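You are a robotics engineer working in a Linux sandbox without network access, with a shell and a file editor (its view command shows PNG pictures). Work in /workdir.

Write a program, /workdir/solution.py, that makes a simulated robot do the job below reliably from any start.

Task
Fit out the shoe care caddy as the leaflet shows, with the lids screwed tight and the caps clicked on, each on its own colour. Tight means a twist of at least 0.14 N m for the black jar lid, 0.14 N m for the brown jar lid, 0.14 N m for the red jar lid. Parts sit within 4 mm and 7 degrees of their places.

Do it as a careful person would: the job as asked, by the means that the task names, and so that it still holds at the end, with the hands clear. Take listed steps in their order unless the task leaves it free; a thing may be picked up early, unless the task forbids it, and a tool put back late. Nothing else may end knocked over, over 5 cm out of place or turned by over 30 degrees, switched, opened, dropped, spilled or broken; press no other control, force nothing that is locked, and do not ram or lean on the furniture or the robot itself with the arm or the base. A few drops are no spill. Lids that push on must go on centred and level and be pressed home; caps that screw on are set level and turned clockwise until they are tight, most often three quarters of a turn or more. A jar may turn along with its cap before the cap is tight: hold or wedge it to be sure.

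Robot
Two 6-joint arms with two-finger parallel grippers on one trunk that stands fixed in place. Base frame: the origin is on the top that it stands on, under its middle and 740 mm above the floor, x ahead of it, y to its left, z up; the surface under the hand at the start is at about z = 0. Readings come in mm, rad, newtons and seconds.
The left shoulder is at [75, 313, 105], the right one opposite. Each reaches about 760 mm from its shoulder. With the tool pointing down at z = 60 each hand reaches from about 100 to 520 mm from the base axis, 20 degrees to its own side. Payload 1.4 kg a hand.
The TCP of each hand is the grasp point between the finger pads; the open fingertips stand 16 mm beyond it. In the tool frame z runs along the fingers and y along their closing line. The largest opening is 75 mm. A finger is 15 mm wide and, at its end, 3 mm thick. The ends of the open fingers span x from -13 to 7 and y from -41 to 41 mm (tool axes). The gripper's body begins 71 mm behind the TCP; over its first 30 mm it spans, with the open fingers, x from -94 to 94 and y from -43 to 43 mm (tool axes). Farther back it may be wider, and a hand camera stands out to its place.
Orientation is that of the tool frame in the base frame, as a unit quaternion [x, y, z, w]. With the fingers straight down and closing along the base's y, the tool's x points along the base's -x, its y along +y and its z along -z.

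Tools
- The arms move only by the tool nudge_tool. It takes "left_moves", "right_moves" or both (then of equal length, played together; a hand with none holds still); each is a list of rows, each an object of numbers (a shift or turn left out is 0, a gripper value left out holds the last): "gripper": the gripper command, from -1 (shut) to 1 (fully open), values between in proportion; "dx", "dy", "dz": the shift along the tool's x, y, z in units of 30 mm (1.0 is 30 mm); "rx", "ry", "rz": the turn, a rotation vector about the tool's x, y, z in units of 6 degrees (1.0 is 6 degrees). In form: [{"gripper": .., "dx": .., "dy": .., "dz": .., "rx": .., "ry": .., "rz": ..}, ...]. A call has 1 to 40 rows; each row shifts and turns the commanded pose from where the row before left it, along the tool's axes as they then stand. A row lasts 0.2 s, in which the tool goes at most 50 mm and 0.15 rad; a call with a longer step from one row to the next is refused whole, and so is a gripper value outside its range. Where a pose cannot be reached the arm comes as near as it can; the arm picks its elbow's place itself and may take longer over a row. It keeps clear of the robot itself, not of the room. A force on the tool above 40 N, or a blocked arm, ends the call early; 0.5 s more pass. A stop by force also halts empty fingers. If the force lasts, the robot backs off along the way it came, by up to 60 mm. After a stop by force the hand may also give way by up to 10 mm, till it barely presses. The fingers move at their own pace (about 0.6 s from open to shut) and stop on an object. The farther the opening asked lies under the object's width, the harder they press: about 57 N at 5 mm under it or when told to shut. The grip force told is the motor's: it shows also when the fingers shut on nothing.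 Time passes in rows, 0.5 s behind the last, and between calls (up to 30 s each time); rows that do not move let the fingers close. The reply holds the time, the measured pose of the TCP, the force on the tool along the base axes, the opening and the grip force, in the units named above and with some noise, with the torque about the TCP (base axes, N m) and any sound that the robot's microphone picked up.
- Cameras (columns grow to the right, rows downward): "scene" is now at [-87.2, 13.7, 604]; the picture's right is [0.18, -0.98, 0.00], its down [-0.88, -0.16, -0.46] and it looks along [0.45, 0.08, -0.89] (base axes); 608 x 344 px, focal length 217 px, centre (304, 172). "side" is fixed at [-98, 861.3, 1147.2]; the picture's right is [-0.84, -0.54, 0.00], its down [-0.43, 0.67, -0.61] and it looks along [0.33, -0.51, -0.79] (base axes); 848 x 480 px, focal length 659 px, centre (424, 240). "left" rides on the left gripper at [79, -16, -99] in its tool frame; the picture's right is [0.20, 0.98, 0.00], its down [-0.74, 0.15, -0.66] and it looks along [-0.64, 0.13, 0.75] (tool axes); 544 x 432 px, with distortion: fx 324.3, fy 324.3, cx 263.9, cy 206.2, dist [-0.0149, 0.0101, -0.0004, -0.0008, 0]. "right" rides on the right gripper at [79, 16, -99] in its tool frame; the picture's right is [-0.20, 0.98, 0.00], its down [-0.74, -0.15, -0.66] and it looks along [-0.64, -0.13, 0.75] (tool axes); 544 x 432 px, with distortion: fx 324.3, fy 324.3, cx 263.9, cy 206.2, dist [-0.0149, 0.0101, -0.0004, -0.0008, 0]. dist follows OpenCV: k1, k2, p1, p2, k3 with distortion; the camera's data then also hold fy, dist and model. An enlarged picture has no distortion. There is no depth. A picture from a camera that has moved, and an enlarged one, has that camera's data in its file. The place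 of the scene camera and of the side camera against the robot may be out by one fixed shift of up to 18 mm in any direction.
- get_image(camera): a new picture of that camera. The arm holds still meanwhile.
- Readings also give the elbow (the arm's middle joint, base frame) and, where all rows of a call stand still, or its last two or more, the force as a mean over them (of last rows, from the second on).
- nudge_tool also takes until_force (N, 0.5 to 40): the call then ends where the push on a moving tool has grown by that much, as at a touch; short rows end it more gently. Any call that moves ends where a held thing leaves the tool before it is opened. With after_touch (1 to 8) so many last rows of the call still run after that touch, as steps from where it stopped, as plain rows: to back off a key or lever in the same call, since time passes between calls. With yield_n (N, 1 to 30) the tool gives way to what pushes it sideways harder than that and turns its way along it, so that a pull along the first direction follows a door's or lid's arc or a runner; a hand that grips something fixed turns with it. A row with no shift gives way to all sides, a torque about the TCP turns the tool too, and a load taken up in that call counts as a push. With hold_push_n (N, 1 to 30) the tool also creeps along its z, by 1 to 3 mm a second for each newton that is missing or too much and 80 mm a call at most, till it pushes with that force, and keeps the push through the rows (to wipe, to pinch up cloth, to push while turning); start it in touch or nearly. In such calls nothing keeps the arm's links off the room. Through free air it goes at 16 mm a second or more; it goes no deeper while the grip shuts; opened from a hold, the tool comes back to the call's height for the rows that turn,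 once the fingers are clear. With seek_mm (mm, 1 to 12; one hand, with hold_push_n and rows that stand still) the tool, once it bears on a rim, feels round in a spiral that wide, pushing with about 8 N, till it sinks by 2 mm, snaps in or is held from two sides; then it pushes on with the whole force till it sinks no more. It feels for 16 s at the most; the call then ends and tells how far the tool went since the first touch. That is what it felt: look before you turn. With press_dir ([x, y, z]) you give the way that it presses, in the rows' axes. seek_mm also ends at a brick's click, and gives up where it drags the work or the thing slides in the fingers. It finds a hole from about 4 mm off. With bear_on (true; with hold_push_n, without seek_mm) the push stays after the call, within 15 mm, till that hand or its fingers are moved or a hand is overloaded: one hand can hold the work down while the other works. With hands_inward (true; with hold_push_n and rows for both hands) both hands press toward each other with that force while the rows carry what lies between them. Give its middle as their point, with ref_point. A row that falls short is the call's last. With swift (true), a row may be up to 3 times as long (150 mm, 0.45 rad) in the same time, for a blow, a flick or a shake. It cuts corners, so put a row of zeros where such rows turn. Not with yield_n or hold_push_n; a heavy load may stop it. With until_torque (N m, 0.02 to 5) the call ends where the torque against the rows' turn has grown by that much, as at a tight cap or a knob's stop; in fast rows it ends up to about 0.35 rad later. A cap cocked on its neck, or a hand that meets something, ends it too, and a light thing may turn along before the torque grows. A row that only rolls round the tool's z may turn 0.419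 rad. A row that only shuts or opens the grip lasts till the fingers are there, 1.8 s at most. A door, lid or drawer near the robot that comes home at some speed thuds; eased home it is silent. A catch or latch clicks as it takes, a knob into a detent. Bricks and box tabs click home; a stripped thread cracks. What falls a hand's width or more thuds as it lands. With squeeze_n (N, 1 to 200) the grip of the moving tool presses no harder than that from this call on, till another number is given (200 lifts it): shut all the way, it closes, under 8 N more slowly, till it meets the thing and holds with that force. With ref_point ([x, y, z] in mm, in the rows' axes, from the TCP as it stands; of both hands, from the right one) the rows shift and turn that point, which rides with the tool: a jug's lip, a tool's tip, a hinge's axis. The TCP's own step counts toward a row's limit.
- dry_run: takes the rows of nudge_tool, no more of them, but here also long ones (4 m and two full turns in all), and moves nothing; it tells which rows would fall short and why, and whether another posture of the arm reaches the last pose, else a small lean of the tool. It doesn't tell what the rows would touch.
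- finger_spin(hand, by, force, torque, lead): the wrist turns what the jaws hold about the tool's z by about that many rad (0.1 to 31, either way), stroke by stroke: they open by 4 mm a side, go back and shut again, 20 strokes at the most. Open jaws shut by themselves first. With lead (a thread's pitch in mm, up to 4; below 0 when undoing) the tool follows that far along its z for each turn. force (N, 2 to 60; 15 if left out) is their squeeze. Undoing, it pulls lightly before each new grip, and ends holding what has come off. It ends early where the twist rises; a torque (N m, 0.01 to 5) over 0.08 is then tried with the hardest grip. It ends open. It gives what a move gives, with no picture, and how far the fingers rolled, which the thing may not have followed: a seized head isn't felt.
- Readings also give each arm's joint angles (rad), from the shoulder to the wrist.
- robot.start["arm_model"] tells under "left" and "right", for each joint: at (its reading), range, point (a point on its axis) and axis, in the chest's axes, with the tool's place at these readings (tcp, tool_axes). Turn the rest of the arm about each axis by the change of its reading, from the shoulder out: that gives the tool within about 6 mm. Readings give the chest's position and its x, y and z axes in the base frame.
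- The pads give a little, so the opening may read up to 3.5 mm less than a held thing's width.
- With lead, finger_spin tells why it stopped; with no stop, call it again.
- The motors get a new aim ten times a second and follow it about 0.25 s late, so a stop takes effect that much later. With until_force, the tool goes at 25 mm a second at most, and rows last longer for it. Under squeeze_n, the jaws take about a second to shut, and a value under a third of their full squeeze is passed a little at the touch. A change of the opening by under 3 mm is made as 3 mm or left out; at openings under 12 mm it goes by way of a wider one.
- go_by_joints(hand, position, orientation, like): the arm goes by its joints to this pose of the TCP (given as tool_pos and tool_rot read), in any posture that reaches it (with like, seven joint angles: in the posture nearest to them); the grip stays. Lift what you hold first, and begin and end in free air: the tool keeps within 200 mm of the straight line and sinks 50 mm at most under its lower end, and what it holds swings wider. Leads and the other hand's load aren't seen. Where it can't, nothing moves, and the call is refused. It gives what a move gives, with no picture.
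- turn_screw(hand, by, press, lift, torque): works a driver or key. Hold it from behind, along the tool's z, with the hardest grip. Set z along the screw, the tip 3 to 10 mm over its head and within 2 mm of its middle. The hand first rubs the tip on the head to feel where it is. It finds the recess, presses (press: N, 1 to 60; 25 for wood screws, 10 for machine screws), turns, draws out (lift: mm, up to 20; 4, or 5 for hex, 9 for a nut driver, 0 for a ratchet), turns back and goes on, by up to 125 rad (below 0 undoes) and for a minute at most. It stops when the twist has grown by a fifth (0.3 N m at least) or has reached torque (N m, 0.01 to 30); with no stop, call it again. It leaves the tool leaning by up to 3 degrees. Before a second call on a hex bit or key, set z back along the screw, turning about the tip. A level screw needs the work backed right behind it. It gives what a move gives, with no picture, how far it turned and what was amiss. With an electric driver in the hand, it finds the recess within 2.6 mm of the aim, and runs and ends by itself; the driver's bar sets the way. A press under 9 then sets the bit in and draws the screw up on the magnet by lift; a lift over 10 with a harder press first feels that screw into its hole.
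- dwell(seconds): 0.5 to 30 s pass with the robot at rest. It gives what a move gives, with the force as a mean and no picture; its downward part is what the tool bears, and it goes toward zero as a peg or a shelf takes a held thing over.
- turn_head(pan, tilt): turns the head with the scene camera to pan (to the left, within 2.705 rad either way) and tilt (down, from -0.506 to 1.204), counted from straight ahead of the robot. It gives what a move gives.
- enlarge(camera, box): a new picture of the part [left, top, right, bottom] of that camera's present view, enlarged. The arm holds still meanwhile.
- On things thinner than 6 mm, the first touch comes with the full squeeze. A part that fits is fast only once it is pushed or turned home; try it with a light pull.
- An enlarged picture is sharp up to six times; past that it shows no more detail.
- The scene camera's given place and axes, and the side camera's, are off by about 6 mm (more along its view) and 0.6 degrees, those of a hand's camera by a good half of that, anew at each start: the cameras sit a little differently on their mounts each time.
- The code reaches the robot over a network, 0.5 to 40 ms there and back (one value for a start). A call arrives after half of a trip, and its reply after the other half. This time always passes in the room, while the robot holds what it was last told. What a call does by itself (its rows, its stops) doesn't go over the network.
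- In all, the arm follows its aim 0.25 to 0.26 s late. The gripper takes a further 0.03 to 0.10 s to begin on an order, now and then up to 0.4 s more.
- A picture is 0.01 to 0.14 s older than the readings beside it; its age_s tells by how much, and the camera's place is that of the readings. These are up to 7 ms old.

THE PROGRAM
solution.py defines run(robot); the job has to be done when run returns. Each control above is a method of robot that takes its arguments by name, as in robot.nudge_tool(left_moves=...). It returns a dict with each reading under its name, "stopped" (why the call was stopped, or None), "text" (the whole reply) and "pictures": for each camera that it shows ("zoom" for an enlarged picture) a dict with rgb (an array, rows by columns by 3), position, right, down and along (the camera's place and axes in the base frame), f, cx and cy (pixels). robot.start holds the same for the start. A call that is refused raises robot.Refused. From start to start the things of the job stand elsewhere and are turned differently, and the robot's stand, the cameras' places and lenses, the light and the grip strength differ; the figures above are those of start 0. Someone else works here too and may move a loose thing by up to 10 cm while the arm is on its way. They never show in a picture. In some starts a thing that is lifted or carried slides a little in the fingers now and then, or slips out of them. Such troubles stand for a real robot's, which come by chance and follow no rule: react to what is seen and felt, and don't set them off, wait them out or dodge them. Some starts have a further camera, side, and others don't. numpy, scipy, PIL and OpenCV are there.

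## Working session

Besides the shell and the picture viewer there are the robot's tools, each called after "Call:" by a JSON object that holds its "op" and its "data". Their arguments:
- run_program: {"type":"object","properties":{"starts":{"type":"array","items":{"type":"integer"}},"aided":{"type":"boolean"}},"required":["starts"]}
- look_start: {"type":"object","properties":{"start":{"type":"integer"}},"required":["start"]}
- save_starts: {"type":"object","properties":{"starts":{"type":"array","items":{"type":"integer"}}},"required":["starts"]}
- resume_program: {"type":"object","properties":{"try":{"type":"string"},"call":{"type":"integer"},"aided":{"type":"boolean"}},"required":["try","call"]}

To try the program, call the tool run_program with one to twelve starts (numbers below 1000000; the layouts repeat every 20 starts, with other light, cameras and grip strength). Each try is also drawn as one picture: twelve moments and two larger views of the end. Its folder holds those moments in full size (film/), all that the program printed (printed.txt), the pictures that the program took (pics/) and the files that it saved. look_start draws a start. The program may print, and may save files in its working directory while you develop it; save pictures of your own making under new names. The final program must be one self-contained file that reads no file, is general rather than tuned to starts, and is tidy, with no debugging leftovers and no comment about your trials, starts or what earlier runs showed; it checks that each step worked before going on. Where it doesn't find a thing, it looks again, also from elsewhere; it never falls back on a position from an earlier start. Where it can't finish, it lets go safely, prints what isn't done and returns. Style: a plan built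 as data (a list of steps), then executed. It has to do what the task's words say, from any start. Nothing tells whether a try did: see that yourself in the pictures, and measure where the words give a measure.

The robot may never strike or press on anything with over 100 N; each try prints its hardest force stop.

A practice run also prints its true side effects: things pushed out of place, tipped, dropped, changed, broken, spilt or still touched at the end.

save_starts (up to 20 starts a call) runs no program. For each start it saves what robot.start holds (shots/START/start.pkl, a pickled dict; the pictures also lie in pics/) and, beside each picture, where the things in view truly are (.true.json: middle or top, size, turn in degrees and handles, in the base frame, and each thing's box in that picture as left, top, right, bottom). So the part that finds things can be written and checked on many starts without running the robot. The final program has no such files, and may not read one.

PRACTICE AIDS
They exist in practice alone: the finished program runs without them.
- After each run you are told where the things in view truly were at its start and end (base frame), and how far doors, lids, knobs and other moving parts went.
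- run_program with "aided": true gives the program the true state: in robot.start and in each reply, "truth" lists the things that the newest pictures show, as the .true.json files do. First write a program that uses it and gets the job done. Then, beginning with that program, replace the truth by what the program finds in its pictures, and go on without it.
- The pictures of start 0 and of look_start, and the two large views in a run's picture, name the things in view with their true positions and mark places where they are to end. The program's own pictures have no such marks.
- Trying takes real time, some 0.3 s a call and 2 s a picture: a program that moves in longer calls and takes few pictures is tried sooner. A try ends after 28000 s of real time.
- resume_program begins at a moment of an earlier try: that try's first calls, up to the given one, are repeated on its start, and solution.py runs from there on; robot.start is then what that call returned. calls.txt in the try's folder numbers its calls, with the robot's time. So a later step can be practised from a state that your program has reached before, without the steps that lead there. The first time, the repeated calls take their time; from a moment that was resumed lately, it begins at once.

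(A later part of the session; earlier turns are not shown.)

```bash
cd /workdir/dev; wc -l *.py | tail -40; cat planning.py
```

```text
    18 r3.py
    24 r4.py
     7 r5.py
    37 refit.py
   186 rig.py
    23 s1.py
    18 s2.py
    16 s3.py
    21 s4.py
    10 s5.py
    14 s6.py
    27 s7.py
    20 s9.py
   163 solid.py
    12 spring.py
    22 spring2.py
   441 survey.py
    17 t1.py
    21 t2.py
    16 t3.py
    11 t4.py
    10 t5.py
    13 u1.py
    12 u2.py
    16 u3.py
    11 u4.py
    14 u5.py
    18 u6.py
    27 u7.py
     9 u8.py
   386 vision.py
    30 vv.py
    14 vz.py
    23 w1.py
    37 w2.py
    28 w3.py
    21 w4.py
    34 w5.py
    94 x.py
  6447 total
from parts import *
from itertools import product

# ---------------------------------------------------------------- planning

WIDE, NARROW = 6.0, 3.5  # the gap between each open finger and a part that it takes, or lets go
MEETING_ROOM = (220, -110, 200), (400, 110, 340)  # the corners of the space where one hand may pass a part to the other
LEEWAY = 16.0  # the least clearance on the way
TIPS = (0, 0, 16)  # the fingertips, in the tool's frame
STIFF_LINE = np.array([-0.21, 0.0, -0.98])  # from the TCP through the wrist, in the tool's axes
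HEAD = np.array([-80.0, 0.0, 610.0])  # about where the head's camera is
STAND = Shape(tubes=[(0, 0, 0, 55, 0, 70, DARK), (-20, 0, 0, 45, 70, 300, DARK), (-60, 0, 0, 60, 300, 600, DARK)],
              vague=[(box(15, 105, s * 195, s * 405, 0, 10), DARK) for s in BOTH], step=FAR)


@lru_cache(maxsize=None)
def gripper_skin(opening):
    """Points on the fingers and balls that fill the gripper: x, y, z and radius."""
    balls = [(x, y, -83, 12) for x in (-82, -63, -44, -25, -6) for y in (-33, -11, 11, 33)]
    balls += [(-44, 0, z, 36) for z in (-118, -150)] + [(x, 0, -110, 14) for x in (5, 30, 55)] + [(79, 0, -104, 30)]
    for z in np.linspace(FINGER[0, 0], FINGER[-1, 0], 14):
        x0, x1, inner, outer = (np.interp(-z, -FINGER[:, 0], column) for column in FINGER.T[1:])
        for s in BOTH:
            balls += [(x, s * (opening / 2 + outer), z, 0) for x in np.linspace(x0, x1, int((x1 - x0) / 9) + 2)]
            balls += [(x, s * (opening / 2 + inner), z, 0) for x in (x0, x1)]
    return np.array(balls, float)


def arm_skin(arm, q, opening, load=None):
    """The balls that fill the arm at these readings; load is a part and its pose in the hand."""
    tool, points, spins = arm.chain(q)
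    hand = gripper_skin(round(opening))
    elbow, knuckle, wrist = points[2:5]
    balls = [np.c_[apply(tool, hand[:, :3]), hand[:, 3]],
             np.c_[[wrist, wrist + 55 * spins[4], knuckle, 0.7 * knuckle + 0.3 * elbow], [42, 38, 50, 42]]]
    if load:
        balls.append(load[0].balls(tool @ load[1]))
    return np.vstack(balls)


def clearances(balls, bodies):
    """The gap between the balls and the table, and each body that is near them."""
    gaps = [(balls[:, 2] - balls[:, 3]).min()]
    for shape, frame in bodies:
        local = (balls[:, :3] - frame[:3, 3]) @ frame[:3, :3]
        near = np.maximum(shape.low - local, local - shape.high).max(1) < balls[:, 3] + 25
        if near.any():
            gaps.append((shape.distance(local[near]) - balls[near, 3]).min())
    return np.array(gaps)


def overlap(shape, frame, balls):
    """How far balls, given in this frame, reach into a shape."""
    return (balls[:, 3] - shape.distance(apply(frame, balls[:, :3]))).max()


def own_room(hand, q):
    """The gap between the hand and the upper arm or its foot."""
    tool, points, _ = chain(hand, q)
    balls, gaps = apply(tool, [(79, -16 * SIDE[hand], -119), (-36, 0, -54)]), []
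    for a, b, girth in ((points[1], points[2], 0), (points[0] * [1, 1, 0], points[0], 10)):
        share = np.clip((balls - a) @ (b - a) / ((b - a) @ (b - a)), 0, 1)
        gaps.append(np.linalg.norm(balls - a - share[:, None] * (b - a), axis=1) - [66, 112] - girth)
    return np.min(gaps)


def wrist_room(hand, q):
    """The gap between the wrist's motor and the trunk or the other shoulder."""
    _, points, spins = chain(hand, q)
    posts = np.array([(-20, 0), FOOT[hand][:2] * [1, -1]])
    return (np.linalg.norm((points[4] + 55 * spins[4])[:2] - posts, axis=1) - [115, 80]).min()


def awkwardness(arm, q):
    """A cost for joint angles; infinite when they are out of reach."""
    if slack(q) < 0.03 or SIDE[arm.hand] * q[0] < -1.3 and wrist_room(arm.hand, q) < 0:
        return np.inf
    room = own_room(arm.hand, q) if q[2] > 1.8 else FAR
    if room < 11:
        return np.inf
    return (2 * np.exp(-slack(q) / 0.08) + 4 * np.exp(-(q[2] - LOW[2]) / 0.25) + 8 * np.exp(-room / 12)
            + 0.4 * q[4] ** 2 + 0.1 * q[5] ** 2)


def poised(arm, swing, radius, height):
    place = np.r_[FOOT[arm.hand][:2], height] + radius * rot("z", swing)[:, 0]
    return inverse(arm.hand, pose(place, tool_axes(swing, deg(25))))


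def parking(arm):
    return poised(arm, SIDE[arm.hand] * deg(95), 400, 240)


def bearing(tool, force):
    """The force on the tool as it bears down.  The soft wrist would rather push along
    the fingers; a little of that is left, but too little to shove the caddy."""
    line = tool[:3, :3] @ STIFF_LINE
    slant = line[:2] / line[2]
    return force * np.r_[slant * min(1, 0.15 / (np.linalg.norm(slant) + 1e-6)), 1]


@dataclass(eq=False)
class Site:
    """A place where a part rests."""
    base: Thing  # what it is on; None for the table
    rest: np.ndarray  # its pose in the room
    rise: float  # how far it has to be lifted to come clear
    margin: float  # the gap between it and each open finger
    push: float = 0.0  # how hard the hand may have to bear on it


@dataclass
class Stance:
    """Where the tool is as it takes or sets down a part, and the ways there."""
    rest: np.ndarray  # the part's pose
    tool: np.ndarray
    back: np.ndarray  # the open hand, drawn back
    lifted: np.ndarray  # the hand with the part lifted clear
    opening: float
    cost: float = np.inf
    sweep: float = 0.0  # how far the hand can turn a lid from here


@dataclass
class Leg:
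    """One carry of a part, from a stance to a stance."""
    arm: Arm
    hold: np.ndarray  # the part's pose in the hand
    source: Stance
    target: Stance
    cost: float
    base: Thing = None  # what the part is set on; None for the table
    seat: np.ndarray = None  # its pose there
    shift: float = 0.0  # along a plate, from where the cameras put it to where it is felt to go in
    strain: tuple = (0.0, 0.0, 0.0)  # on the seat: the hand's turn, its push, and a correction of that


def holds(part, lying, fallen=False):
    """The poses that a part may have in the hand, with their costs, the best first."""
    found = []
    for rank, pinch in enumerate(pinch for pinch in part.pinches if pinch.usual or fallen):
        tilts = [*range(-170, 181, 10), *range(-135, 136, 90)] if lying else range(-20, 51, 10)
        for tilt in range(-30, 31, 10) if pinch.shallow else tilts:
            hold = inv(pinch.frame @ pose(rotation=tool_axes(0, deg(tilt))) @ pose(-PAD))
            if not fallen or overlap(part.shape, inv(hold), gripper_skin(round(pinch.width))) < 1.5:
                found.append((0.3 * rank + (abs(tilt) / 7 if pinch.shallow else min(((tilt - 15) / 35) ** 2, 1.5)), hold))
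    return sorted(found, key=lambda entry: entry[0])


def twins(part, rest, fallen=False):
    """The poses in which a part looks the same and, unless it has fallen, can be taken with a level grip."""
    if not part.kind.round:
        return [rest, rest @ pose(rotation=rot("z", np.pi))]
    if abs(rest[2, 2]) > 0.7:
        level, turns = -np.arctan2(rest[1, 0], rest[0, 0]) * np.sign(rest[2, 2]), range(0, 360, 10)
    else:
        level, turns = np.arctan2(rest[2, 1], rest[2, 0]), range(0, 360, 15) if fallen else (0, 180, 12, -12, 168, 192)
    return [rest @ pose(rotation=rot("z", level + deg(turn))) for turn in turns]


def tipped(tool, pivot, swing, angle):
    """The tool turned about a point so that it points farther away from the shoulder."""
    turn = expm(-angle * rot("z", swing)[:, 1])
    return pose(pivot + turn @ (tool[:3, 3] - pivot), turn @ tool[:3, :3])


def stand_off(part, hold):
    """The step back by which the fingertips clear the part."""
    points = apply(hold, part.skin)
    return pose([0, 0, -np.clip(32 - points[np.abs(points[:, 0]) < 30, 2].min(), 40, 75)])


class Planner:
    """Finds grasps and ways for one part among the bodies around it."""

    def __init__(self, part, bodies, room=2.0, fallen=False):
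        self.part, self.bodies, self.memory = part, [*bodies, (STAND, np.eye(4))], {}
        self.room = room  # the least clearance at a grasp
        self.fallen = fallen  # whether any grasp will do

    def crowding(self, arm, tool, opening, extra=()):
        """A cost for how near the hand comes to other things; infinite when it touches."""
        gaps = clearances(arm_skin(arm, arm.joints_for(tool), opening), [*self.bodies, *extra])
        return np.inf if gaps.min() < self.room else float(np.sum(4 * np.exp(-gaps / 4)))

    def blindness(self, arm, stance):
        """A cost for how little the hand's camera and the head see of the part's foot at a stance, just lifted."""
        frame = shifted(stance.rest, (self.part.kind.depth + 5) * UP)
        tool = frame @ inv(stance.rest) @ stance.tool
        foot = apply(frame, self.part.skin[self.part.skin[:, 2] < 15])
        bodies = [(self.part.shape, frame), (gripper_shape(round(self.part.kind.width)), tool), *self.bodies[:-1]]
        seen = [np.mean(trace(bodies, eye, unit(foot - eye))[0] > np.linalg.norm(foot - eye, axis=1) - 3)
                for eye in (apply(tool, arm.camera.local[:3, 3]), HEAD)]
        return np.maximum(1 - np.array(seen) / 0.4, 0) @ [5, 2]

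    def rise(self):
        """How far the part has to be lifted to come out of where it is."""
        return next((z for z in range(15, 55, 5)
                     if clearances(self.part.balls(shifted(self.part.frame, z * UP)), self.bodies).min() > 5), 55)

    def options(self, arm, hold, site):
        """The stances for each twin of the pose, with only the cost of their joint angles."""
        back, opening = stand_off(self.part, hold), self.part.pinch(hold).width + 2 * site.margin
        roll = pose(rotation=rot("z", np.arctan2(hold[1, 0], hold[1, 1]) * self.part.kind.round))
        for twin in np.array(twins(self.part, site.rest, self.fallen)) @ roll:
            tool = twin @ inv(hold)
            stance = Stance(twin, tool, tool @ back, shifted(tool, site.rise * UP), opening)
            if tool[2, 2] < 0.35:
                stance.cost = awkwardness(arm, arm.joints_for(tool))
            q, excess = arm.joints_for(stance.back) if stance.cost < np.inf else None, 0.0
            if q is not None and q[3] > HIGH[3] - 0.06:
                excess = min(q[3] - HIGH[3] + 0.08, deg(15))
                stance.back = tipped(stance.back, apply(stance.back, TIPS), q[0], excess)
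            if stance.cost < np.inf:
                ends = [arm.joints_for(stance.back), arm.joints_for(stance.lifted)]
                if site.push:
                    ends.append(strained(arm.hand, arm.joints_for(tool), twin[:3, 3], bearing(tool, site.push)))
                stance.cost = max(stance.cost, *(awkwardness(arm, end) for end in ends)) + 8 * excess
                stance.cost += sum(4 * np.exp(-np.sum(np.divide(gap(tool, other), [25, deg(25)]) ** 2))
                                   for culprit, other in self.part.shunned if culprit is arm)
            yield stance

    def stance(self, arm, hold, site):
        """The best stance at a site, or None."""
        best, key = None, (arm.hand, hold.tobytes(), site)
        if key in self.memory:
            return self.memory[key]
        for stance in sorted(self.options(arm, hold, site), key=lambda s: s.cost):
            bound = best.cost if best else np.inf
            if stance.cost >= bound:
                break
            stance.cost += self.crowding(arm, stance.tool, stance.opening, [(self.part.shape, stance.rest)])
            if stance.cost < bound:
                ways = (blend(stance.tool, stance.back, 0.4), stance.back, blend(stance.tool, stance.lifted, 0.5),
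                        stance.lifted)
                stance.cost += max(self.crowding(arm, tool, stance.opening) for tool in ways)
            if stance.cost < bound and site.push and self.part.kind is DAUBER:
                stance.cost += self.blindness(arm, stance)
            if stance.cost < bound:
                best = stance
        self.memory[key] = best
        return best

    def turning_stance(self, arm, hold, site):
        """The stance from which the hand can turn a lid farthest clockwise, or None."""
        options = list(self.options(arm, hold, site))
        for stance in options:
            if stance.cost < np.inf:
                stance.cost += self.crowding(arm, stance.tool, stance.opening)
        best, best_cost = None, np.inf
        for first, stance in enumerate(options):
            for count in range(2, 10):
                costs = [options[first - k].cost for k in range(count + 1)]
                cost = 0.5 * (max(costs) + np.mean(costs)) + 14 / count
                if cost < best_cost and self.crowding(arm, stance.back, stance.opening) < np.inf:
                    best, best_cost = replace(stance, cost=cost, sweep=deg(10 * count)), cost
        return best

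    def leg(self, arms, start, goal, bound):
        """The best carry between two sites that costs less than bound, or None."""
        best, order = None, sorted((goal, start), key=lambda site: abs(site.rest[2, 2]) < 0.7)
        for arm in arms:
            for cost, hold in holds(self.part, min(start.rest[2, 2], goal.rest[2, 2]) < 0.7):
                for site in order:
                    stance = self.stance(arm, hold, site) if cost < bound else None
                    cost += stance.cost if stance else np.inf
                if cost < bound:
                    source, target = (self.stance(arm, hold, site) for site in (start, goal))
                    if self.way(arm, arm.joints_for(source.lifted), arm.joints_for(target.lifted),
                                self.part.kind.width, (self.part, hold)):
                        best, bound = Leg(arm, hold, source, target, cost, goal.base), cost
        return best

    def journey(self, arms, start, goal, stops, bound=np.inf):
        """The best carries by way of one of the stops, or straight if there are none; or None."""
        if not stops:
            leg = self.leg(arms, start, goal, bound)
            return leg and [leg]
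        best = None
        for stop in stops:
            last = self.leg(arms, stop, goal, bound)
            first = last and self.leg(arms, start, stop, bound - last.cost)
            if first:
                best, bound = [first, last], first.cost + last.cost - 2
        return best

    def pickups(self, arms, site):
        """Every way to take the part up, wherever it may lead, the best first."""
        choices = holds(self.part, True, self.fallen)
        stances = [(arm, cost, hold, self.stance(arm, hold, site)) for arm in arms for cost, hold in choices]
        legs = [Leg(arm, hold, stance, None, cost + stance.cost) for arm, cost, hold, stance in stances if stance]
        return sorted(legs, key=lambda leg: leg.cost)

    def second_grips(self, held, choices):
        """Where a second hand can be on the part, seen from the first, with costs and the second's holds."""
        first, found = gripper_shape(round(self.part.pinch(held).width + 2 * WIDE)), []
        second, away = gripper_skin(round(self.part.kind.width + 2 * WIDE)), inv(stand_off(self.part, held))
        for (cost, hold), twin in product(choices, twins(self.part, held, True)[::1 + self.part.kind.round]):
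            tool = twin @ inv(hold)
            room = -max(overlap(first, place, second) for place in (tool, tool @ stand_off(self.part, hold), away @ tool))
            found += [(cost + 8 * np.exp(-room / 12), tool, hold)] * bool(room > 6)
        return sorted(found, key=lambda entry: entry[0])

    def meeting(self, giver, held, taker, choices):
        """The leg by which the other hand takes the part over somewhere in the air, or None."""
        def strain(arm, tool, hold):
            cost = awkwardness(arm, arm.joints_for(tool))
            return cost if cost == np.inf else max(cost, awkwardness(arm, arm.joints_for(tool @ stand_off(self.part, hold))))

        grips, random, options = self.second_grips(held, choices)[:30], np.random.default_rng(len(self.part.shunned)), []
        for turn in random.standard_normal((1200 * bool(grips), 4)):
            tool = pose(random.uniform(*MEETING_ROOM), Rotation.from_quat(turn).as_matrix())
            own = strain(giver, tool, held)
            options += [(own + cost + strain(taker, tool @ other, hold), tool, tool @ other, hold)
                        for cost, other, hold in grips if own < 6]
        span, opening = self.part.pinch(held).width, self.part.kind.width + 2 * WIDE
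        for cost, tool, other, hold in sorted(options, key=lambda entry: entry[0])[:200]:
            q, back = giver.joints_for(tool), other @ stand_off(self.part, hold)
            if cost < np.inf and clearances(arm_skin(giver, q, span, (self.part, held)), self.bodies).min() > 30:
                around = [*self.bodies, *giver.bodies(q, span)]
                if (clearances(arm_skin(taker, taker.joints_for(other), opening), around).min() > 6
                        and Planner(None, [*around, (self.part.shape, tool @ held)]).way(
                            taker, parking(taker), taker.joints_for(back), opening)):
                    return Leg(taker, hold, Stance(tool @ held, other, back, other, opening), None, cost)
        return None

    def ladder(self, arm, q, opening, load):
        """Joint angles that climb from q, tipping the hand outward only as far as it has to."""
        def room(joints):
            return clearances(arm_skin(arm, joints, opening, load), self.bodies).min()

        rungs, rooms = [q], [room(q)]
        for count in range(16):
            tool, enough = arm.tool_at(rungs[-1]), min(rooms[-1] + (2 if count > 4 else -0.5), LEEWAY)
            pivot, swing, options = apply(tool, load[1][:3, 3] if load else TIPS), rungs[-1][0], []
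            for tip, inward in ((0, 0), (4, 0), (0, 8), (8, 0), (4, 8), (12, 0), (8, 12), (0, -8), (8, -8), (4, -20)):
                step = 14 * UP - inward * rot("z", swing)[:, 0]
                joints = arm.joints_for(shifted(tipped(tool, pivot, swing, deg(tip)), step))
                if (slack(joints) >= min(0.05, slack(rungs[-1])) and joints[2] > min(0.6, rungs[-1][2] - 0.01)
                        and own_room(arm.hand, joints) >= min(15, own_room(arm.hand, rungs[-1]))):
                    options.append((room(joints), joints))
                    if options[-1][0] >= enough:
                        break
            best = max(options, key=lambda entry: entry[0], default=(-np.inf, None))
            if best[0] < min(rooms[-1] - 0.5, 4.0):
                break
            rooms.append(best[0])
            rungs.append(best[1])
        return rungs, rooms

    def free(self, arm, a, b, opening, load, leeway):
        count = int(np.abs((b - a) * [500, 500, 400, 280, 220, 160]).max() / 18) + 2
        probes = (a + (b - a) * (k + 1) / count for k in np.argsort(np.arange(1, count) * 0.618 % 1))
        return all(clearances(arm_skin(arm, q, opening, load), self.bodies).min() >= leeway and own_room(arm.hand, q) > 8
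                   for q in probes)

    def way(self, arm, start, goal, opening, load=None, leeway=LEEWAY):
        """Joint angles to pass from start to goal, or None."""
        (up, up_rooms), (down, down_rooms) = (self.ladder(arm, q, opening, load) for q in (start, goal))
        pairs = [(i, j) for i in range(len(up)) for j in range(len(down)) if min(up_rooms[i], down_rooms[j]) >= leeway]
        pairs.sort(key=lambda pair: sum(pair) + 0.5 * max(pair))
        for i, j in pairs[:40:2] + pairs[40::6] + pairs[-1:]:
            if self.free(arm, up[i], down[j], opening, load, leeway):
                return up[:i + 1] + down[j::-1]
        for (i, j), (shoulder, elbow, pitch) in product(pairs[-1:], ((0.0, 1.3, 0.9), (-0.4, 1.5, 0.8), (0.2, 0.8, 0.5))):
            high = np.array([(up[i][0] + down[j][0]) / 2, shoulder, elbow, pitch, 0.0, (up[i][5] + down[j][5]) / 2])
            if all(self.free(arm, q, high, opening, load, leeway) for q in (up[i], down[j])):
                return up[:i + 1] + [high] + down[j::-1]
        return None
```

```bash
cd /workdir/dev; cat handling.py
```

```text
from survey import *

# ---------------------------------------------------------------- handling

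SNAP = 1.6  # how far a cap goes down as it clicks
TIGHT = 0.14  # N m
THREAD, RUN = deg(450), 3.7  # how far a lid turns on its thread, and how far it goes down


class Handler(Survey):
    """Takes parts and brings them to where they go, under the eyes of the cameras."""

    # ---- planning

    def spots(self, part):
        """Free places on the table where a part can be stood for a new grasp, the handiest first."""
        places = np.array([(x, y, 20.0) for x in range(150, 500, 25) for y in range(-400, 250, 25)])
        room = np.full(len(places), 70.0)
        for shape, frame in [*self.bodies(part, self.things["mat"], *self.arms), (STAND, np.eye(4))]:
            for z in (4, 20, 45):
                room = np.minimum(room, shape.distance(apply(inv(frame), places * [1, 1, 0] + z * UP)))
        reach = np.array([np.linalg.norm((places - foot)[:, :2], axis=1) for foot in FOOT.values()])
        costs = np.abs(reach - 340).max(0) - 3 * room
        found, (level, margin) = [], self.terrain(places)
        for k in np.argsort(costs):
            if room[k] > part.kind.width / 2 + (30 if level[k] else 18) and margin[k] > part.kind.width / 2 + 3:
                rest = pose([*places[k, :2], level[k]])
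                found += [rest] if all(gap(rest, other)[0] > 70 for other in found) else []
        return found[:7]

    def seat_site(self, part):
        base = self.things[part.step.base]
        return Site(base, base.frame @ part.seat, part.kind.depth + 14, NARROW, 30 if part.kind is CAP else 15)

    def standing_sites(self, part):
        if part.step.racked:
            rack = self.things["rack"]
            return [Site(rack, rack.frame @ pose([*part.step.racked, MAT_TOP]), part.kind.depth + 14, WIDE)]
        return [Site(None, rest, 15, WIDE) for rest in self.spots(part)]

    def lying_sites(self, part):
        """Places on the table for a part to lie, those first from where it can be stood up."""
        bodies, planner = self.bodies(part, *self.arms), self.planner(part)
        rests = [part.resting(spot[:2, 3], turn, spot[2, 3]) for spot in self.spots(part)[:3] for turn in LYING[::3]]
        sites = [Site(None, rest, 15, WIDE) for rest in rests if np.ptp(self.terrain(apply(rest, part.skin))[0]) == 0
                 and clearances(part.balls(shifted(rest, 12 * UP)), bodies).min() > 10]
        goals, poor = self.standing_sites(part)[:2], []
        for site in sites:
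            if any(planner.leg(self.arms, site, goal, 25) for goal in goals):
                yield site
            else:
                poor.append(site)
        yield from poor

    def planner(self, part, room=2.0, fallen=False):
        return Planner(part, self.bodies(part, *self.arms), room, fallen)

    def next_leg(self, part):
        """The carry to make now: to the part's seat, or to a place from where that is easier."""
        goal, standing = self.seat_site(part), self.standing_sites(part)
        for room in (2.0, -1.0):
            planner = self.planner(part, room)
            start = Site(part.parent, part.frame, planner.rise(), WIDE)
            legs = planner.journey(self.arms, start, goal, [])
            if not legs or legs[0].cost > 16 and not part.parent:
                legs = planner.journey(self.arms, start, goal, standing, legs[0].cost - 10 if legs else np.inf) or legs
            if legs:
                leg = legs[0]
                leg.seat = leg.target.tool @ inv(leg.source.tool) @ part.frame
                leg.seat = leg.seat if leg.base is None else inv(leg.base.frame) @ leg.seat
                log('leg', part.name, leg.arm.hand, 'to', leg.base and leg.base.name, 'costs', [round(l.cost, 1) for l in legs], 'hold', inv(leg.hold)[:3, 3], inv(leg.hold)[:3, 2])  # dev
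                return leg
        return self.rescue(part)

    def rescue(self, part):
        """A grasp for a part that lies awkwardly: any from which there is a way on, best without laying it down."""
        for room, margin in ((0.0, WIDE), (-1.0, NARROW), (-3.0, 2.5)):
            planner = self.planner(part, room, fallen=True)
            legs = planner.pickups(self.arms, Site(part.parent, part.frame, planner.rise(), margin))
            log('rescue', part.name, room, [(l.arm.hand, round(l.cost, 1), apply(inv(l.hold), PAD).round(), inv(l.hold)[:3, 2]) for l in legs[:3]], len(legs))  # dev
            if legs:
                return next((leg for leg in legs[:6] + legs[6:30:4]
                             if leg.cost < legs[0].cost + 8 and self.onward(part, leg.arm, leg.hold)), legs[0])
        raise Trouble(f"the {part.name} can't be reached")

    def leg_to(self, part, arm, hold, sites, room):
        """The carry in this hold to the first of the sites where that can end, or None."""
        planner = self.planner(part, room)
        for site in sites:
            stance = planner.stance(arm, hold, site)
            if stance:
                seat = stance.rest if site.base is None else inv(site.base.frame) @ stance.rest
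                return Leg(arm, hold, None, stance, stance.cost, site.base, seat)
        return None

    def onward(self, part, arm, hold, aside=False):
        """The next leg for a part in this hold: to its seat (not with aside), to where it can stand,
        or into the other hand; or None."""
        sites = [self.seat_site(part)] * (not aside) + self.standing_sites(part)
        for room in (2.0, -1.0) * part.pinch(hold).usual:
            leg = self.leg_to(part, arm, hold, sites, room)
            if leg:
                return leg
        taker, = (other for other in self.arms if other is not arm)
        planner, choices = self.planner(part), []
        for cost, other in holds(part, False):
            stances = ((10 * (site is not sites[0]), planner.stance(taker, other, site)) for site in sites[:4])
            choices.append((cost + next((toll + stance.cost for toll, stance in stances if stance), 40), other))
        return planner.meeting(arm, hold, taker, choices)

    # ---- taking and bringing

    def reach(self, part, leg):
        """Put the open fingers round a part."""
        arm, source, held = leg.arm, leg.source, isinstance(part.parent, Arm)
        grasp, back = inv(source.rest if held else part.frame) @ source.tool, inv(source.tool) @ source.back
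        self.at_work = arm, source.tool
        ground = part.parent or self.ground_near(part.frame[:2, 3])
        things = [ground, part] if held or not ground.parent else [ground.parent, ground, part]
        near = [other for other in self.loose() if other.known and 0 < gap(other.frame, part.frame)[0] < 130]
        (self.travel if held else self.go_alone)(arm, arm.joints_for(source.back), min(source.opening, 75))
        for thing, fit in zip(things + near, self.look(arm, *things, *near)):
            unseen = fit.count > 80 and fit.share < 0.3
            if not fit.good and (thing is part and not isinstance(ground, (Part, Arm)) or thing in (part, *near) and unseen):
                raise Trouble(f"the {thing.name} is not where it was")
        if gap(arm.frame, part.frame @ grasp @ back)[0] > 2.5:
            self.glide(arm, part.frame @ grasp @ back)
        self.glide(arm, part.frame @ grasp, pace=8)
        fit = self.look(arm, *things)[-1]
        if fit.count > 30 and fit.share < 0.3:
            raise Trouble(f"the {part.name} is not between the fingers")
        grasp = grasp @ pose([0, 0, 2.5 * part.pinch(leg.hold).shallow])
        if gap(arm.frame, part.frame @ grasp)[0] > 1.5:
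            self.glide(arm, part.frame @ grasp)

    def shut(self, arm, part):
        self.grip(arm, 0, squeeze_n=200)
        if not part.fills(arm):
            raise Trouble(f"the fingers missed the {part.name}")

    def take(self, part, leg):
        arm, source = leg.arm, leg.source
        self.reach(part, leg)
        self.shut(arm, part)
        self.clasp(arm, part)
        self.glide(arm, shifted(arm.frame, source.lifted[:3, 3] - source.tool[:3, 3]), pace=6)
        self.look(arm, part)

    def clasp(self, arm, part):
        """The fingers have shut on a part, which centres it between them."""
        local = inv(arm.frame) @ part.frame
        pinch = local @ part.pinch(local).frame
        axis, across = (pinch[:3, 2], [1, 0, 1]) if part.kind.round else (pinch[:3, 1], [0, 1, 0])
        turn = pose(PAD) @ pose(rotation=expm(np.cross(axis, unit(axis * across)))) @ pose(-PAD)
        local = shifted(turn @ local, [0, -(turn @ pinch)[1, 3], 0])
        pads = adjoint(inv(local) @ pose(PAD))
        part.put(local, pads @ spread_of([1, 0.3, 1], [0.8, 1.5, 0.8]) @ pads.T + spread_of(0.01, 0.001), arm)
        arm.load, part.guesses = part, [(0.0, np.eye(4))]

    def hand_over(self, part, leg):
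        """Pass a part to the other hand in the air."""
        giver, span, away = part.parent, part.pinch(part.local).width, stand_off(part, part.local)
        tool = leg.source.rest @ inv(part.local)
        log('meeting', part.name, 'cost %.1f' % leg.cost, tool[:3, 3], tool[:3, 2], 'taker', leg.source.tool[:3, 2], apply(inv(leg.hold), PAD), inv(leg.hold)[:3, 2])  # dev
        self.at_work = giver, tool
        self.go_alone(giver, giver.joints_for(tool))
        self.look(giver, part)
        self.confirm(self.head_view(apply(part.frame, part.shape.middle), 600), part)
        self.reach(part, leg)
        self.shut(leg.arm, part)
        giver.load = None
        self.clasp(leg.arm, part)
        self.grip(giver, span + 2 * WIDE)
        self.glide(giver, giver.frame @ away)
        self.park(giver)
        self.look(leg.arm, part)

    def seat_of(self, leg):
        return leg.seat if leg.base is None else leg.base.frame @ leg.seat

    def over(self, leg, height, turn=0.0):
        """The tool's pose that holds the part this far over its seat, and turned so far clockwise."""
        hold = leg.arm.load.local if leg.arm.load else leg.hold
        return shifted(self.seat_of(leg), height * UP) @ pose([leg.shift, 0, 0], rot("z", -turn)) @ inv(hold)

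    def height(self, leg):
        return leg.arm.load.frame[2, 3] - self.seat_of(leg)[2, 3]

    def astray(self, leg):
        """Whether the part has been pushed well off the line into its seat."""
        offset = leg.arm.load.frame - self.over(leg, 0) @ leg.arm.load.local
        return np.linalg.norm(offset[:2, 3]) > 7

    def approach(self, leg):
        """Joint angles that lead down to just over the seat."""
        arm, part = leg.arm, leg.arm.load
        q = inverse(arm.hand, self.aim(arm, self.over(leg, part.kind.depth + 10)))
        return Planner(part, self.bodies(arm, part)).ladder(arm, q, arm.opening, (part, part.local))[0][3::-1]

    def check_hold(self, part, leg, views):
        """See how the part sits in the fingers, and that the hand still has room to set it down so."""
        self.swung(part, views)
        if part.local[:3, 2] @ leg.hold[:3, 2] < np.cos(deg(6)):
            tool, opening = self.over(leg, 0), part.pinch(part.local).width + 2 * NARROW
            if (awkwardness(leg.arm, leg.arm.joints_for(tool)) == np.inf
                    or self.planner(part, -1.0).crowding(leg.arm, tool, opening) == np.inf):
                raise Trouble(f"the {part.name} has swung in the fingers")

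    def bring(self, part, leg):
        """Carry the part to its seat, and have a look from well above."""
        self.at_work = leg.arm, leg.target.tool
        self.travel(leg.arm, self.approach(leg)[0])
        part.loosen(self.doubt(part) / 30)
        view, things = self.hand_view(leg.arm), self.surroundings(leg)
        ground, held, *_ = self.examine(view, things)
        if leg.base and ground.count > 100 and not ground.good:
            raise Trouble(f"the {things[0].name} is not where it was")
        if held.share < 0.6:
            self.check_hold(part, leg, [view, self.head_view(part.frame[:3, 3], 900)])
        self.follow(leg.arm, self.approach(leg)[-3:], pace=15)

    def surroundings(self, leg):
        if isinstance(leg.base, Part):
            return [self.things["caddy"], leg.arm.load, leg.base]
        return [leg.base or self.ground_near(leg.seat[:2, 3]), leg.arm.load]

    def line_up(self, part, leg):
        """Set the part right over its seat, as the hand's camera and the head see it."""
        things = self.surroundings(leg)
        for _ in range(3):
            views = [self.hand_view(leg.arm), self.head_view(part.frame[:3, 3], 1000 if part.kind.round else 800)]
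            fits = [self.examine(views[0], things), [self.confirm(views[1], thing) for thing in things]]
            if not any(ground.good for ground, *_ in fits):
                raise Trouble(f"the {things[0].name} is not where it was")
            self.check_hold(part, leg, views if min(seen[1].share for seen in fits) < 0.7 else [])
            log('rel', twist_of(self.seat_of(leg), part.frame) * [1, 1, 1, 57, 57, 57], 'sd', np.sqrt(np.diag(self.belief.relative(leg.base or self.head, part)[2]))[:3])  # dev
            far = self.astray(leg)
            self.glide(leg.arm, self.over(leg, part.kind.depth + (8 if far else 3)), pace=4)
            if not far:
                break

    def lower(self, leg, height, pace=2.5, **options):
        self.glide(leg.arm, self.over(leg, height), pace, touch=True, **options)
        log('lower', round(height, 1), twist_of(self.seat_of(leg), leg.arm.load.frame) * [1, 1, 1, 57, 57, 57])  # dev
        return self.height(leg)

    def caught(self, part):
        """The end of a held plate that bears on something: 1 or -1 along its x, 0 for neither."""
        moment = part.parent.moment @ part.frame[:3, 1]
        return -np.sign(moment) if part.kind in (DIVIDER, PANEL) and abs(moment) > 0.19 else 0

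    def sink(self, part, leg):
        """Lower the part bit by bit; False if it comes to bear before it is home."""
        top = min(self.height(leg), part.kind.depth) - 6
        return not any(self.lower(leg, height) > max(height + 5, 2.5) or self.astray(leg) or height > 30 and self.caught(part)
                       for height in np.linspace(top, -3, int(top / 10) + 2))

    def feel(self, part, leg):
        """Feel round for the opening from its rim; True if the part has dropped in."""
        arm, before = leg.arm, self.height(leg)
        self.nudge(arm, [arm.aimed] * 2, hold_push_n=8, seek_mm=6, press_dir=(-arm.frame[2, :3]).tolist())
        if self.height(leg) > before - 3:
            return False
        local = inv(leg.base.frame) @ part.frame
        self.belief.absorb(leg.base, part, pose([*leg.seat[:2, 3], local[2, 3]], local[:3, :3]),
                           np.diag([2.0, 2.0, 0, 0, 0, 0]), with_prior=False)
        return True

    def insert(self, part, leg):
        for attempt in range(5):
            self.line_up(part, leg)
            home = self.sink(part, leg)
            if not home and self.caught(part):
                leg.shift -= 1.4 * self.caught(part)
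            elif not home and not self.astray(leg) and (part.kind.round or attempt):
                home = self.feel(part, leg) and self.sink(part, leg)
            if home:
                self.lower(leg, 0)
                return
            self.glide(leg.arm, self.over(leg, part.kind.depth + 8), pace=4)
            part.loosen(self.doubt(part) / 30)
        raise Trouble(f"the {part.name} doesn't go in")

    def set_down(self, leg):
        """Lower the part till it stands on the table."""
        self.lower(leg, 4, pace=6)
        for height in (0, -3, -6):
            self.lower(leg, height)
            if leg.arm.force[2] > 3:
                break
        self.lower(leg, self.height(leg) + 0.5)

    def bear(self, leg, *strain, pace=20):
        """Go over to another turn, push and correction of the push."""
        def place(share):
            turn, force, correction = (a + share * (b - a) for a, b in zip(leg.strain, strain))
            tool = self.over(leg, 0, turn)
            q, push = inverse(arm.hand, self.aim(arm, tool)), bearing(tool, force) + correction
            return forward(arm.hand, strained(arm.hand, q, self.seat_of(leg)[:3, 3], push))

        arm = leg.arm
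        try:
            stopped = self.nudge(arm, eased(place, pace), touch=True)["stopped"]
        except Short as short:
            leg.strain = tuple(a + short.share * (b - a) for a, b in zip(leg.strain, strain))
            raise
        leg.strain = strain
        if stopped:
            raise Trouble(f"the {arm.hand} hand was stopped as it pushed: {stopped}")

    def press(self, leg, force):
        """Bear on the seat till the readings show about this force."""
        turn, _, correction = leg.strain
        way = bearing(self.over(leg, 0, turn), 1.0)
        self.bear(leg, turn, min(force, 24), correction)
        for _ in range(5):
            missing = force * way - leg.arm.force
            if np.linalg.norm(missing) < 3:
                break
            step = 0.8 * missing * min(1, 10 / np.linalg.norm(missing))
            self.bear(leg, turn, force, leg.strain[2] + step - (force - leg.strain[1]) * way)

    def click(self, cap, leg):
        """Push a cap on, harder and harder, till it is heard to snap."""
        for force in range(14, 48, 5):
            if cap.fast or np.linalg.norm(leg.arm.force) > 32:
                break
            self.bear(leg, 0.0, force, 0.0)
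        self.bear(leg, 0.0, 0.0, 0.0)
        if not cap.fast:
            raise Trouble(f"the {cap.name} doesn't click")
        leg.seat[2, 3] -= SNAP

    def release(self, part, leg):
        arm, arm.load = leg.arm, None
        self.grip(arm, max(part.pinch(part.local).width + 2 * NARROW, 13))
        part.put(leg.seat, part.spread([0.5, 0.5, 0.3], 0.5), leg.base)
        self.things["caddy"].loosen(spread_of([2, 2, 0], [0, 0, 1]))
        self.glide(arm, arm.frame @ inv(leg.target.tool) @ leg.target.back, pace=8)
        self.verify(part, arm, leg.seat)

    def verify(self, part, arm, seat):
        """See from the hand and from the head that a part sits where it was put."""
        ground, fits = self.ground_near(part.frame[:2, 3]), []
        for view in (self.hand_view(arm), self.head_view(part.frame[:3, 3], 900)):
            self.confirm(view, ground)
            sure = part.fast or any(fit.good and fit.share > 0.7 for fit in fits)
            fits.append((self.sight if sure else self.confirm)(view, part))
        shift, turn = gap(seat, part.local)
        log('seated', part.name, twist_of(seat, part.local) * [1, 1, 1, 57, 57, 57], [(round(f.share, 2), f.count) for f in fits], truth_of(part.step.colour or part.name.split()[-1]))  # dev
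        unseen = max(fit.share for fit in fits) < 0.33 and sum(fit.count for fit in fits) > 60
        if unseen or part.parent and (shift > 4 or turn > deg(7)):
            if not part.fast:
                part.ride(None, part.spread(1, 1))
            raise Trouble(f"the {part.name} is not as it was put")

    # ---- screwing

    def turning_leg(self, lid, room=2.0):
        """The grasp to turn a lid by."""
        planner, legs = self.planner(lid, room), []
        site = replace(self.seat_site(lid), rise=5, push=45)
        site.rest = shifted(site.rest, -RUN * min(lid.turned / THREAD, 1) * UP)
        for tilt in range(-20, 51, 5):
            hold = inv(pose([0, 0, 10.5 if room > 1 else 12.5], tool_axes(0, deg(tilt))) @ pose(-PAD))
            for arm in self.arms:
                stance = planner.turning_stance(arm, hold, site)
                if stance:
                    legs.append(Leg(arm, hold, stance, stance, stance.cost + ((tilt - 15) / 22) ** 2, lid.parent,
                                    inv(lid.parent.frame) @ stance.rest))
        if not legs and room > -1:
            return self.turning_leg(lid, room - 1.5)
        if not legs:
            raise Trouble(f"there is no room to turn the {lid.name}")
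        return min(legs, key=lambda leg: leg.cost)

    def stroke(self, lid, leg, force):
        """Grip the lid, turn it under a push, let go and turn back; gives the twist reached."""
        arm = leg.arm
        self.shut(arm, lid)
        self.press(leg, force)
        try:
            self.bear(leg, leg.target.sweep, *leg.strain[1:], pace=25)
        except Short:
            leg.target.sweep = leg.strain[0] - deg(6)
        turn = leg.strain[0]
        twist = arm.moment[2] + np.cross(arm.frame[:3, 3] - self.seat_of(leg)[:3, 3], arm.force)[2] / 1000
        lid.turned, lid.fast = lid.turned + turn, True
        self.bear(leg, turn, 0.0, 0.0)
        self.grip(arm, LID.width + 2 * NARROW)
        self.bear(leg, 0.0, 0.0, 0.0, pace=40)
        return twist

    def screw(self, lid):
        """Run the lid down under a light push.  Then tighten it under a hard one, which keeps the jar from turning."""
        leg, caddy, proofs = self.turning_leg(lid), self.things["caddy"], 0
        log('turning', leg.arm.hand, 'cost %.1f' % leg.cost, 'sweep %.0f' % np.degrees(leg.target.sweep), inv(leg.hold)[:3, 2])  # dev
        self.reach(lid, leg)
        limit = max(lid.turned, THREAD) + THREAD
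        while proofs < 2 or lid.turned < THREAD + deg(70):
            if lid.turned > limit or leg.target.sweep < deg(15):
                raise Trouble(f"the {lid.name} doesn't get tight")
            beyond = lid.turned + leg.target.sweep - THREAD
            twist = self.stroke(lid, leg, np.interp(beyond, deg([-130, -50, 100, 250]), [10, 28, 30, 33]))
            proofs += lid.turned > THREAD and twist > 1.1 * TIGHT
            leg.seat[2, 3] = lid.seat[2, 3] - RUN * min(lid.turned / THREAD, 1)
            lid.put(leg.seat.copy(), lid.spread([0.5, 0.5, 0.8], 0.5), leg.base)
            caddy.loosen(spread_of([1, 1, 0], [0, 0, 0.3]))
            fit = self.look(leg.arm, caddy, lid)[0]
            if fit.count > 100 and not fit.good:
                raise Trouble("the caddy has moved")
            log('stroke %.0f' % np.degrees(lid.turned), 'twist %.2f' % twist, 'F', leg.strain, lid.local[:3, 3], truth_of(lid.step.colour))  # dev
        self.glide(leg.arm, leg.arm.frame @ inv(leg.target.tool) @ leg.target.back, pace=8)
        lid.put(shifted(leg.seat, RUN / 2 * UP), lid.spread([0.4, 0.4, 2.5], 1), leg.base)
        self.verify(lid, leg.arm, leg.seat)
```

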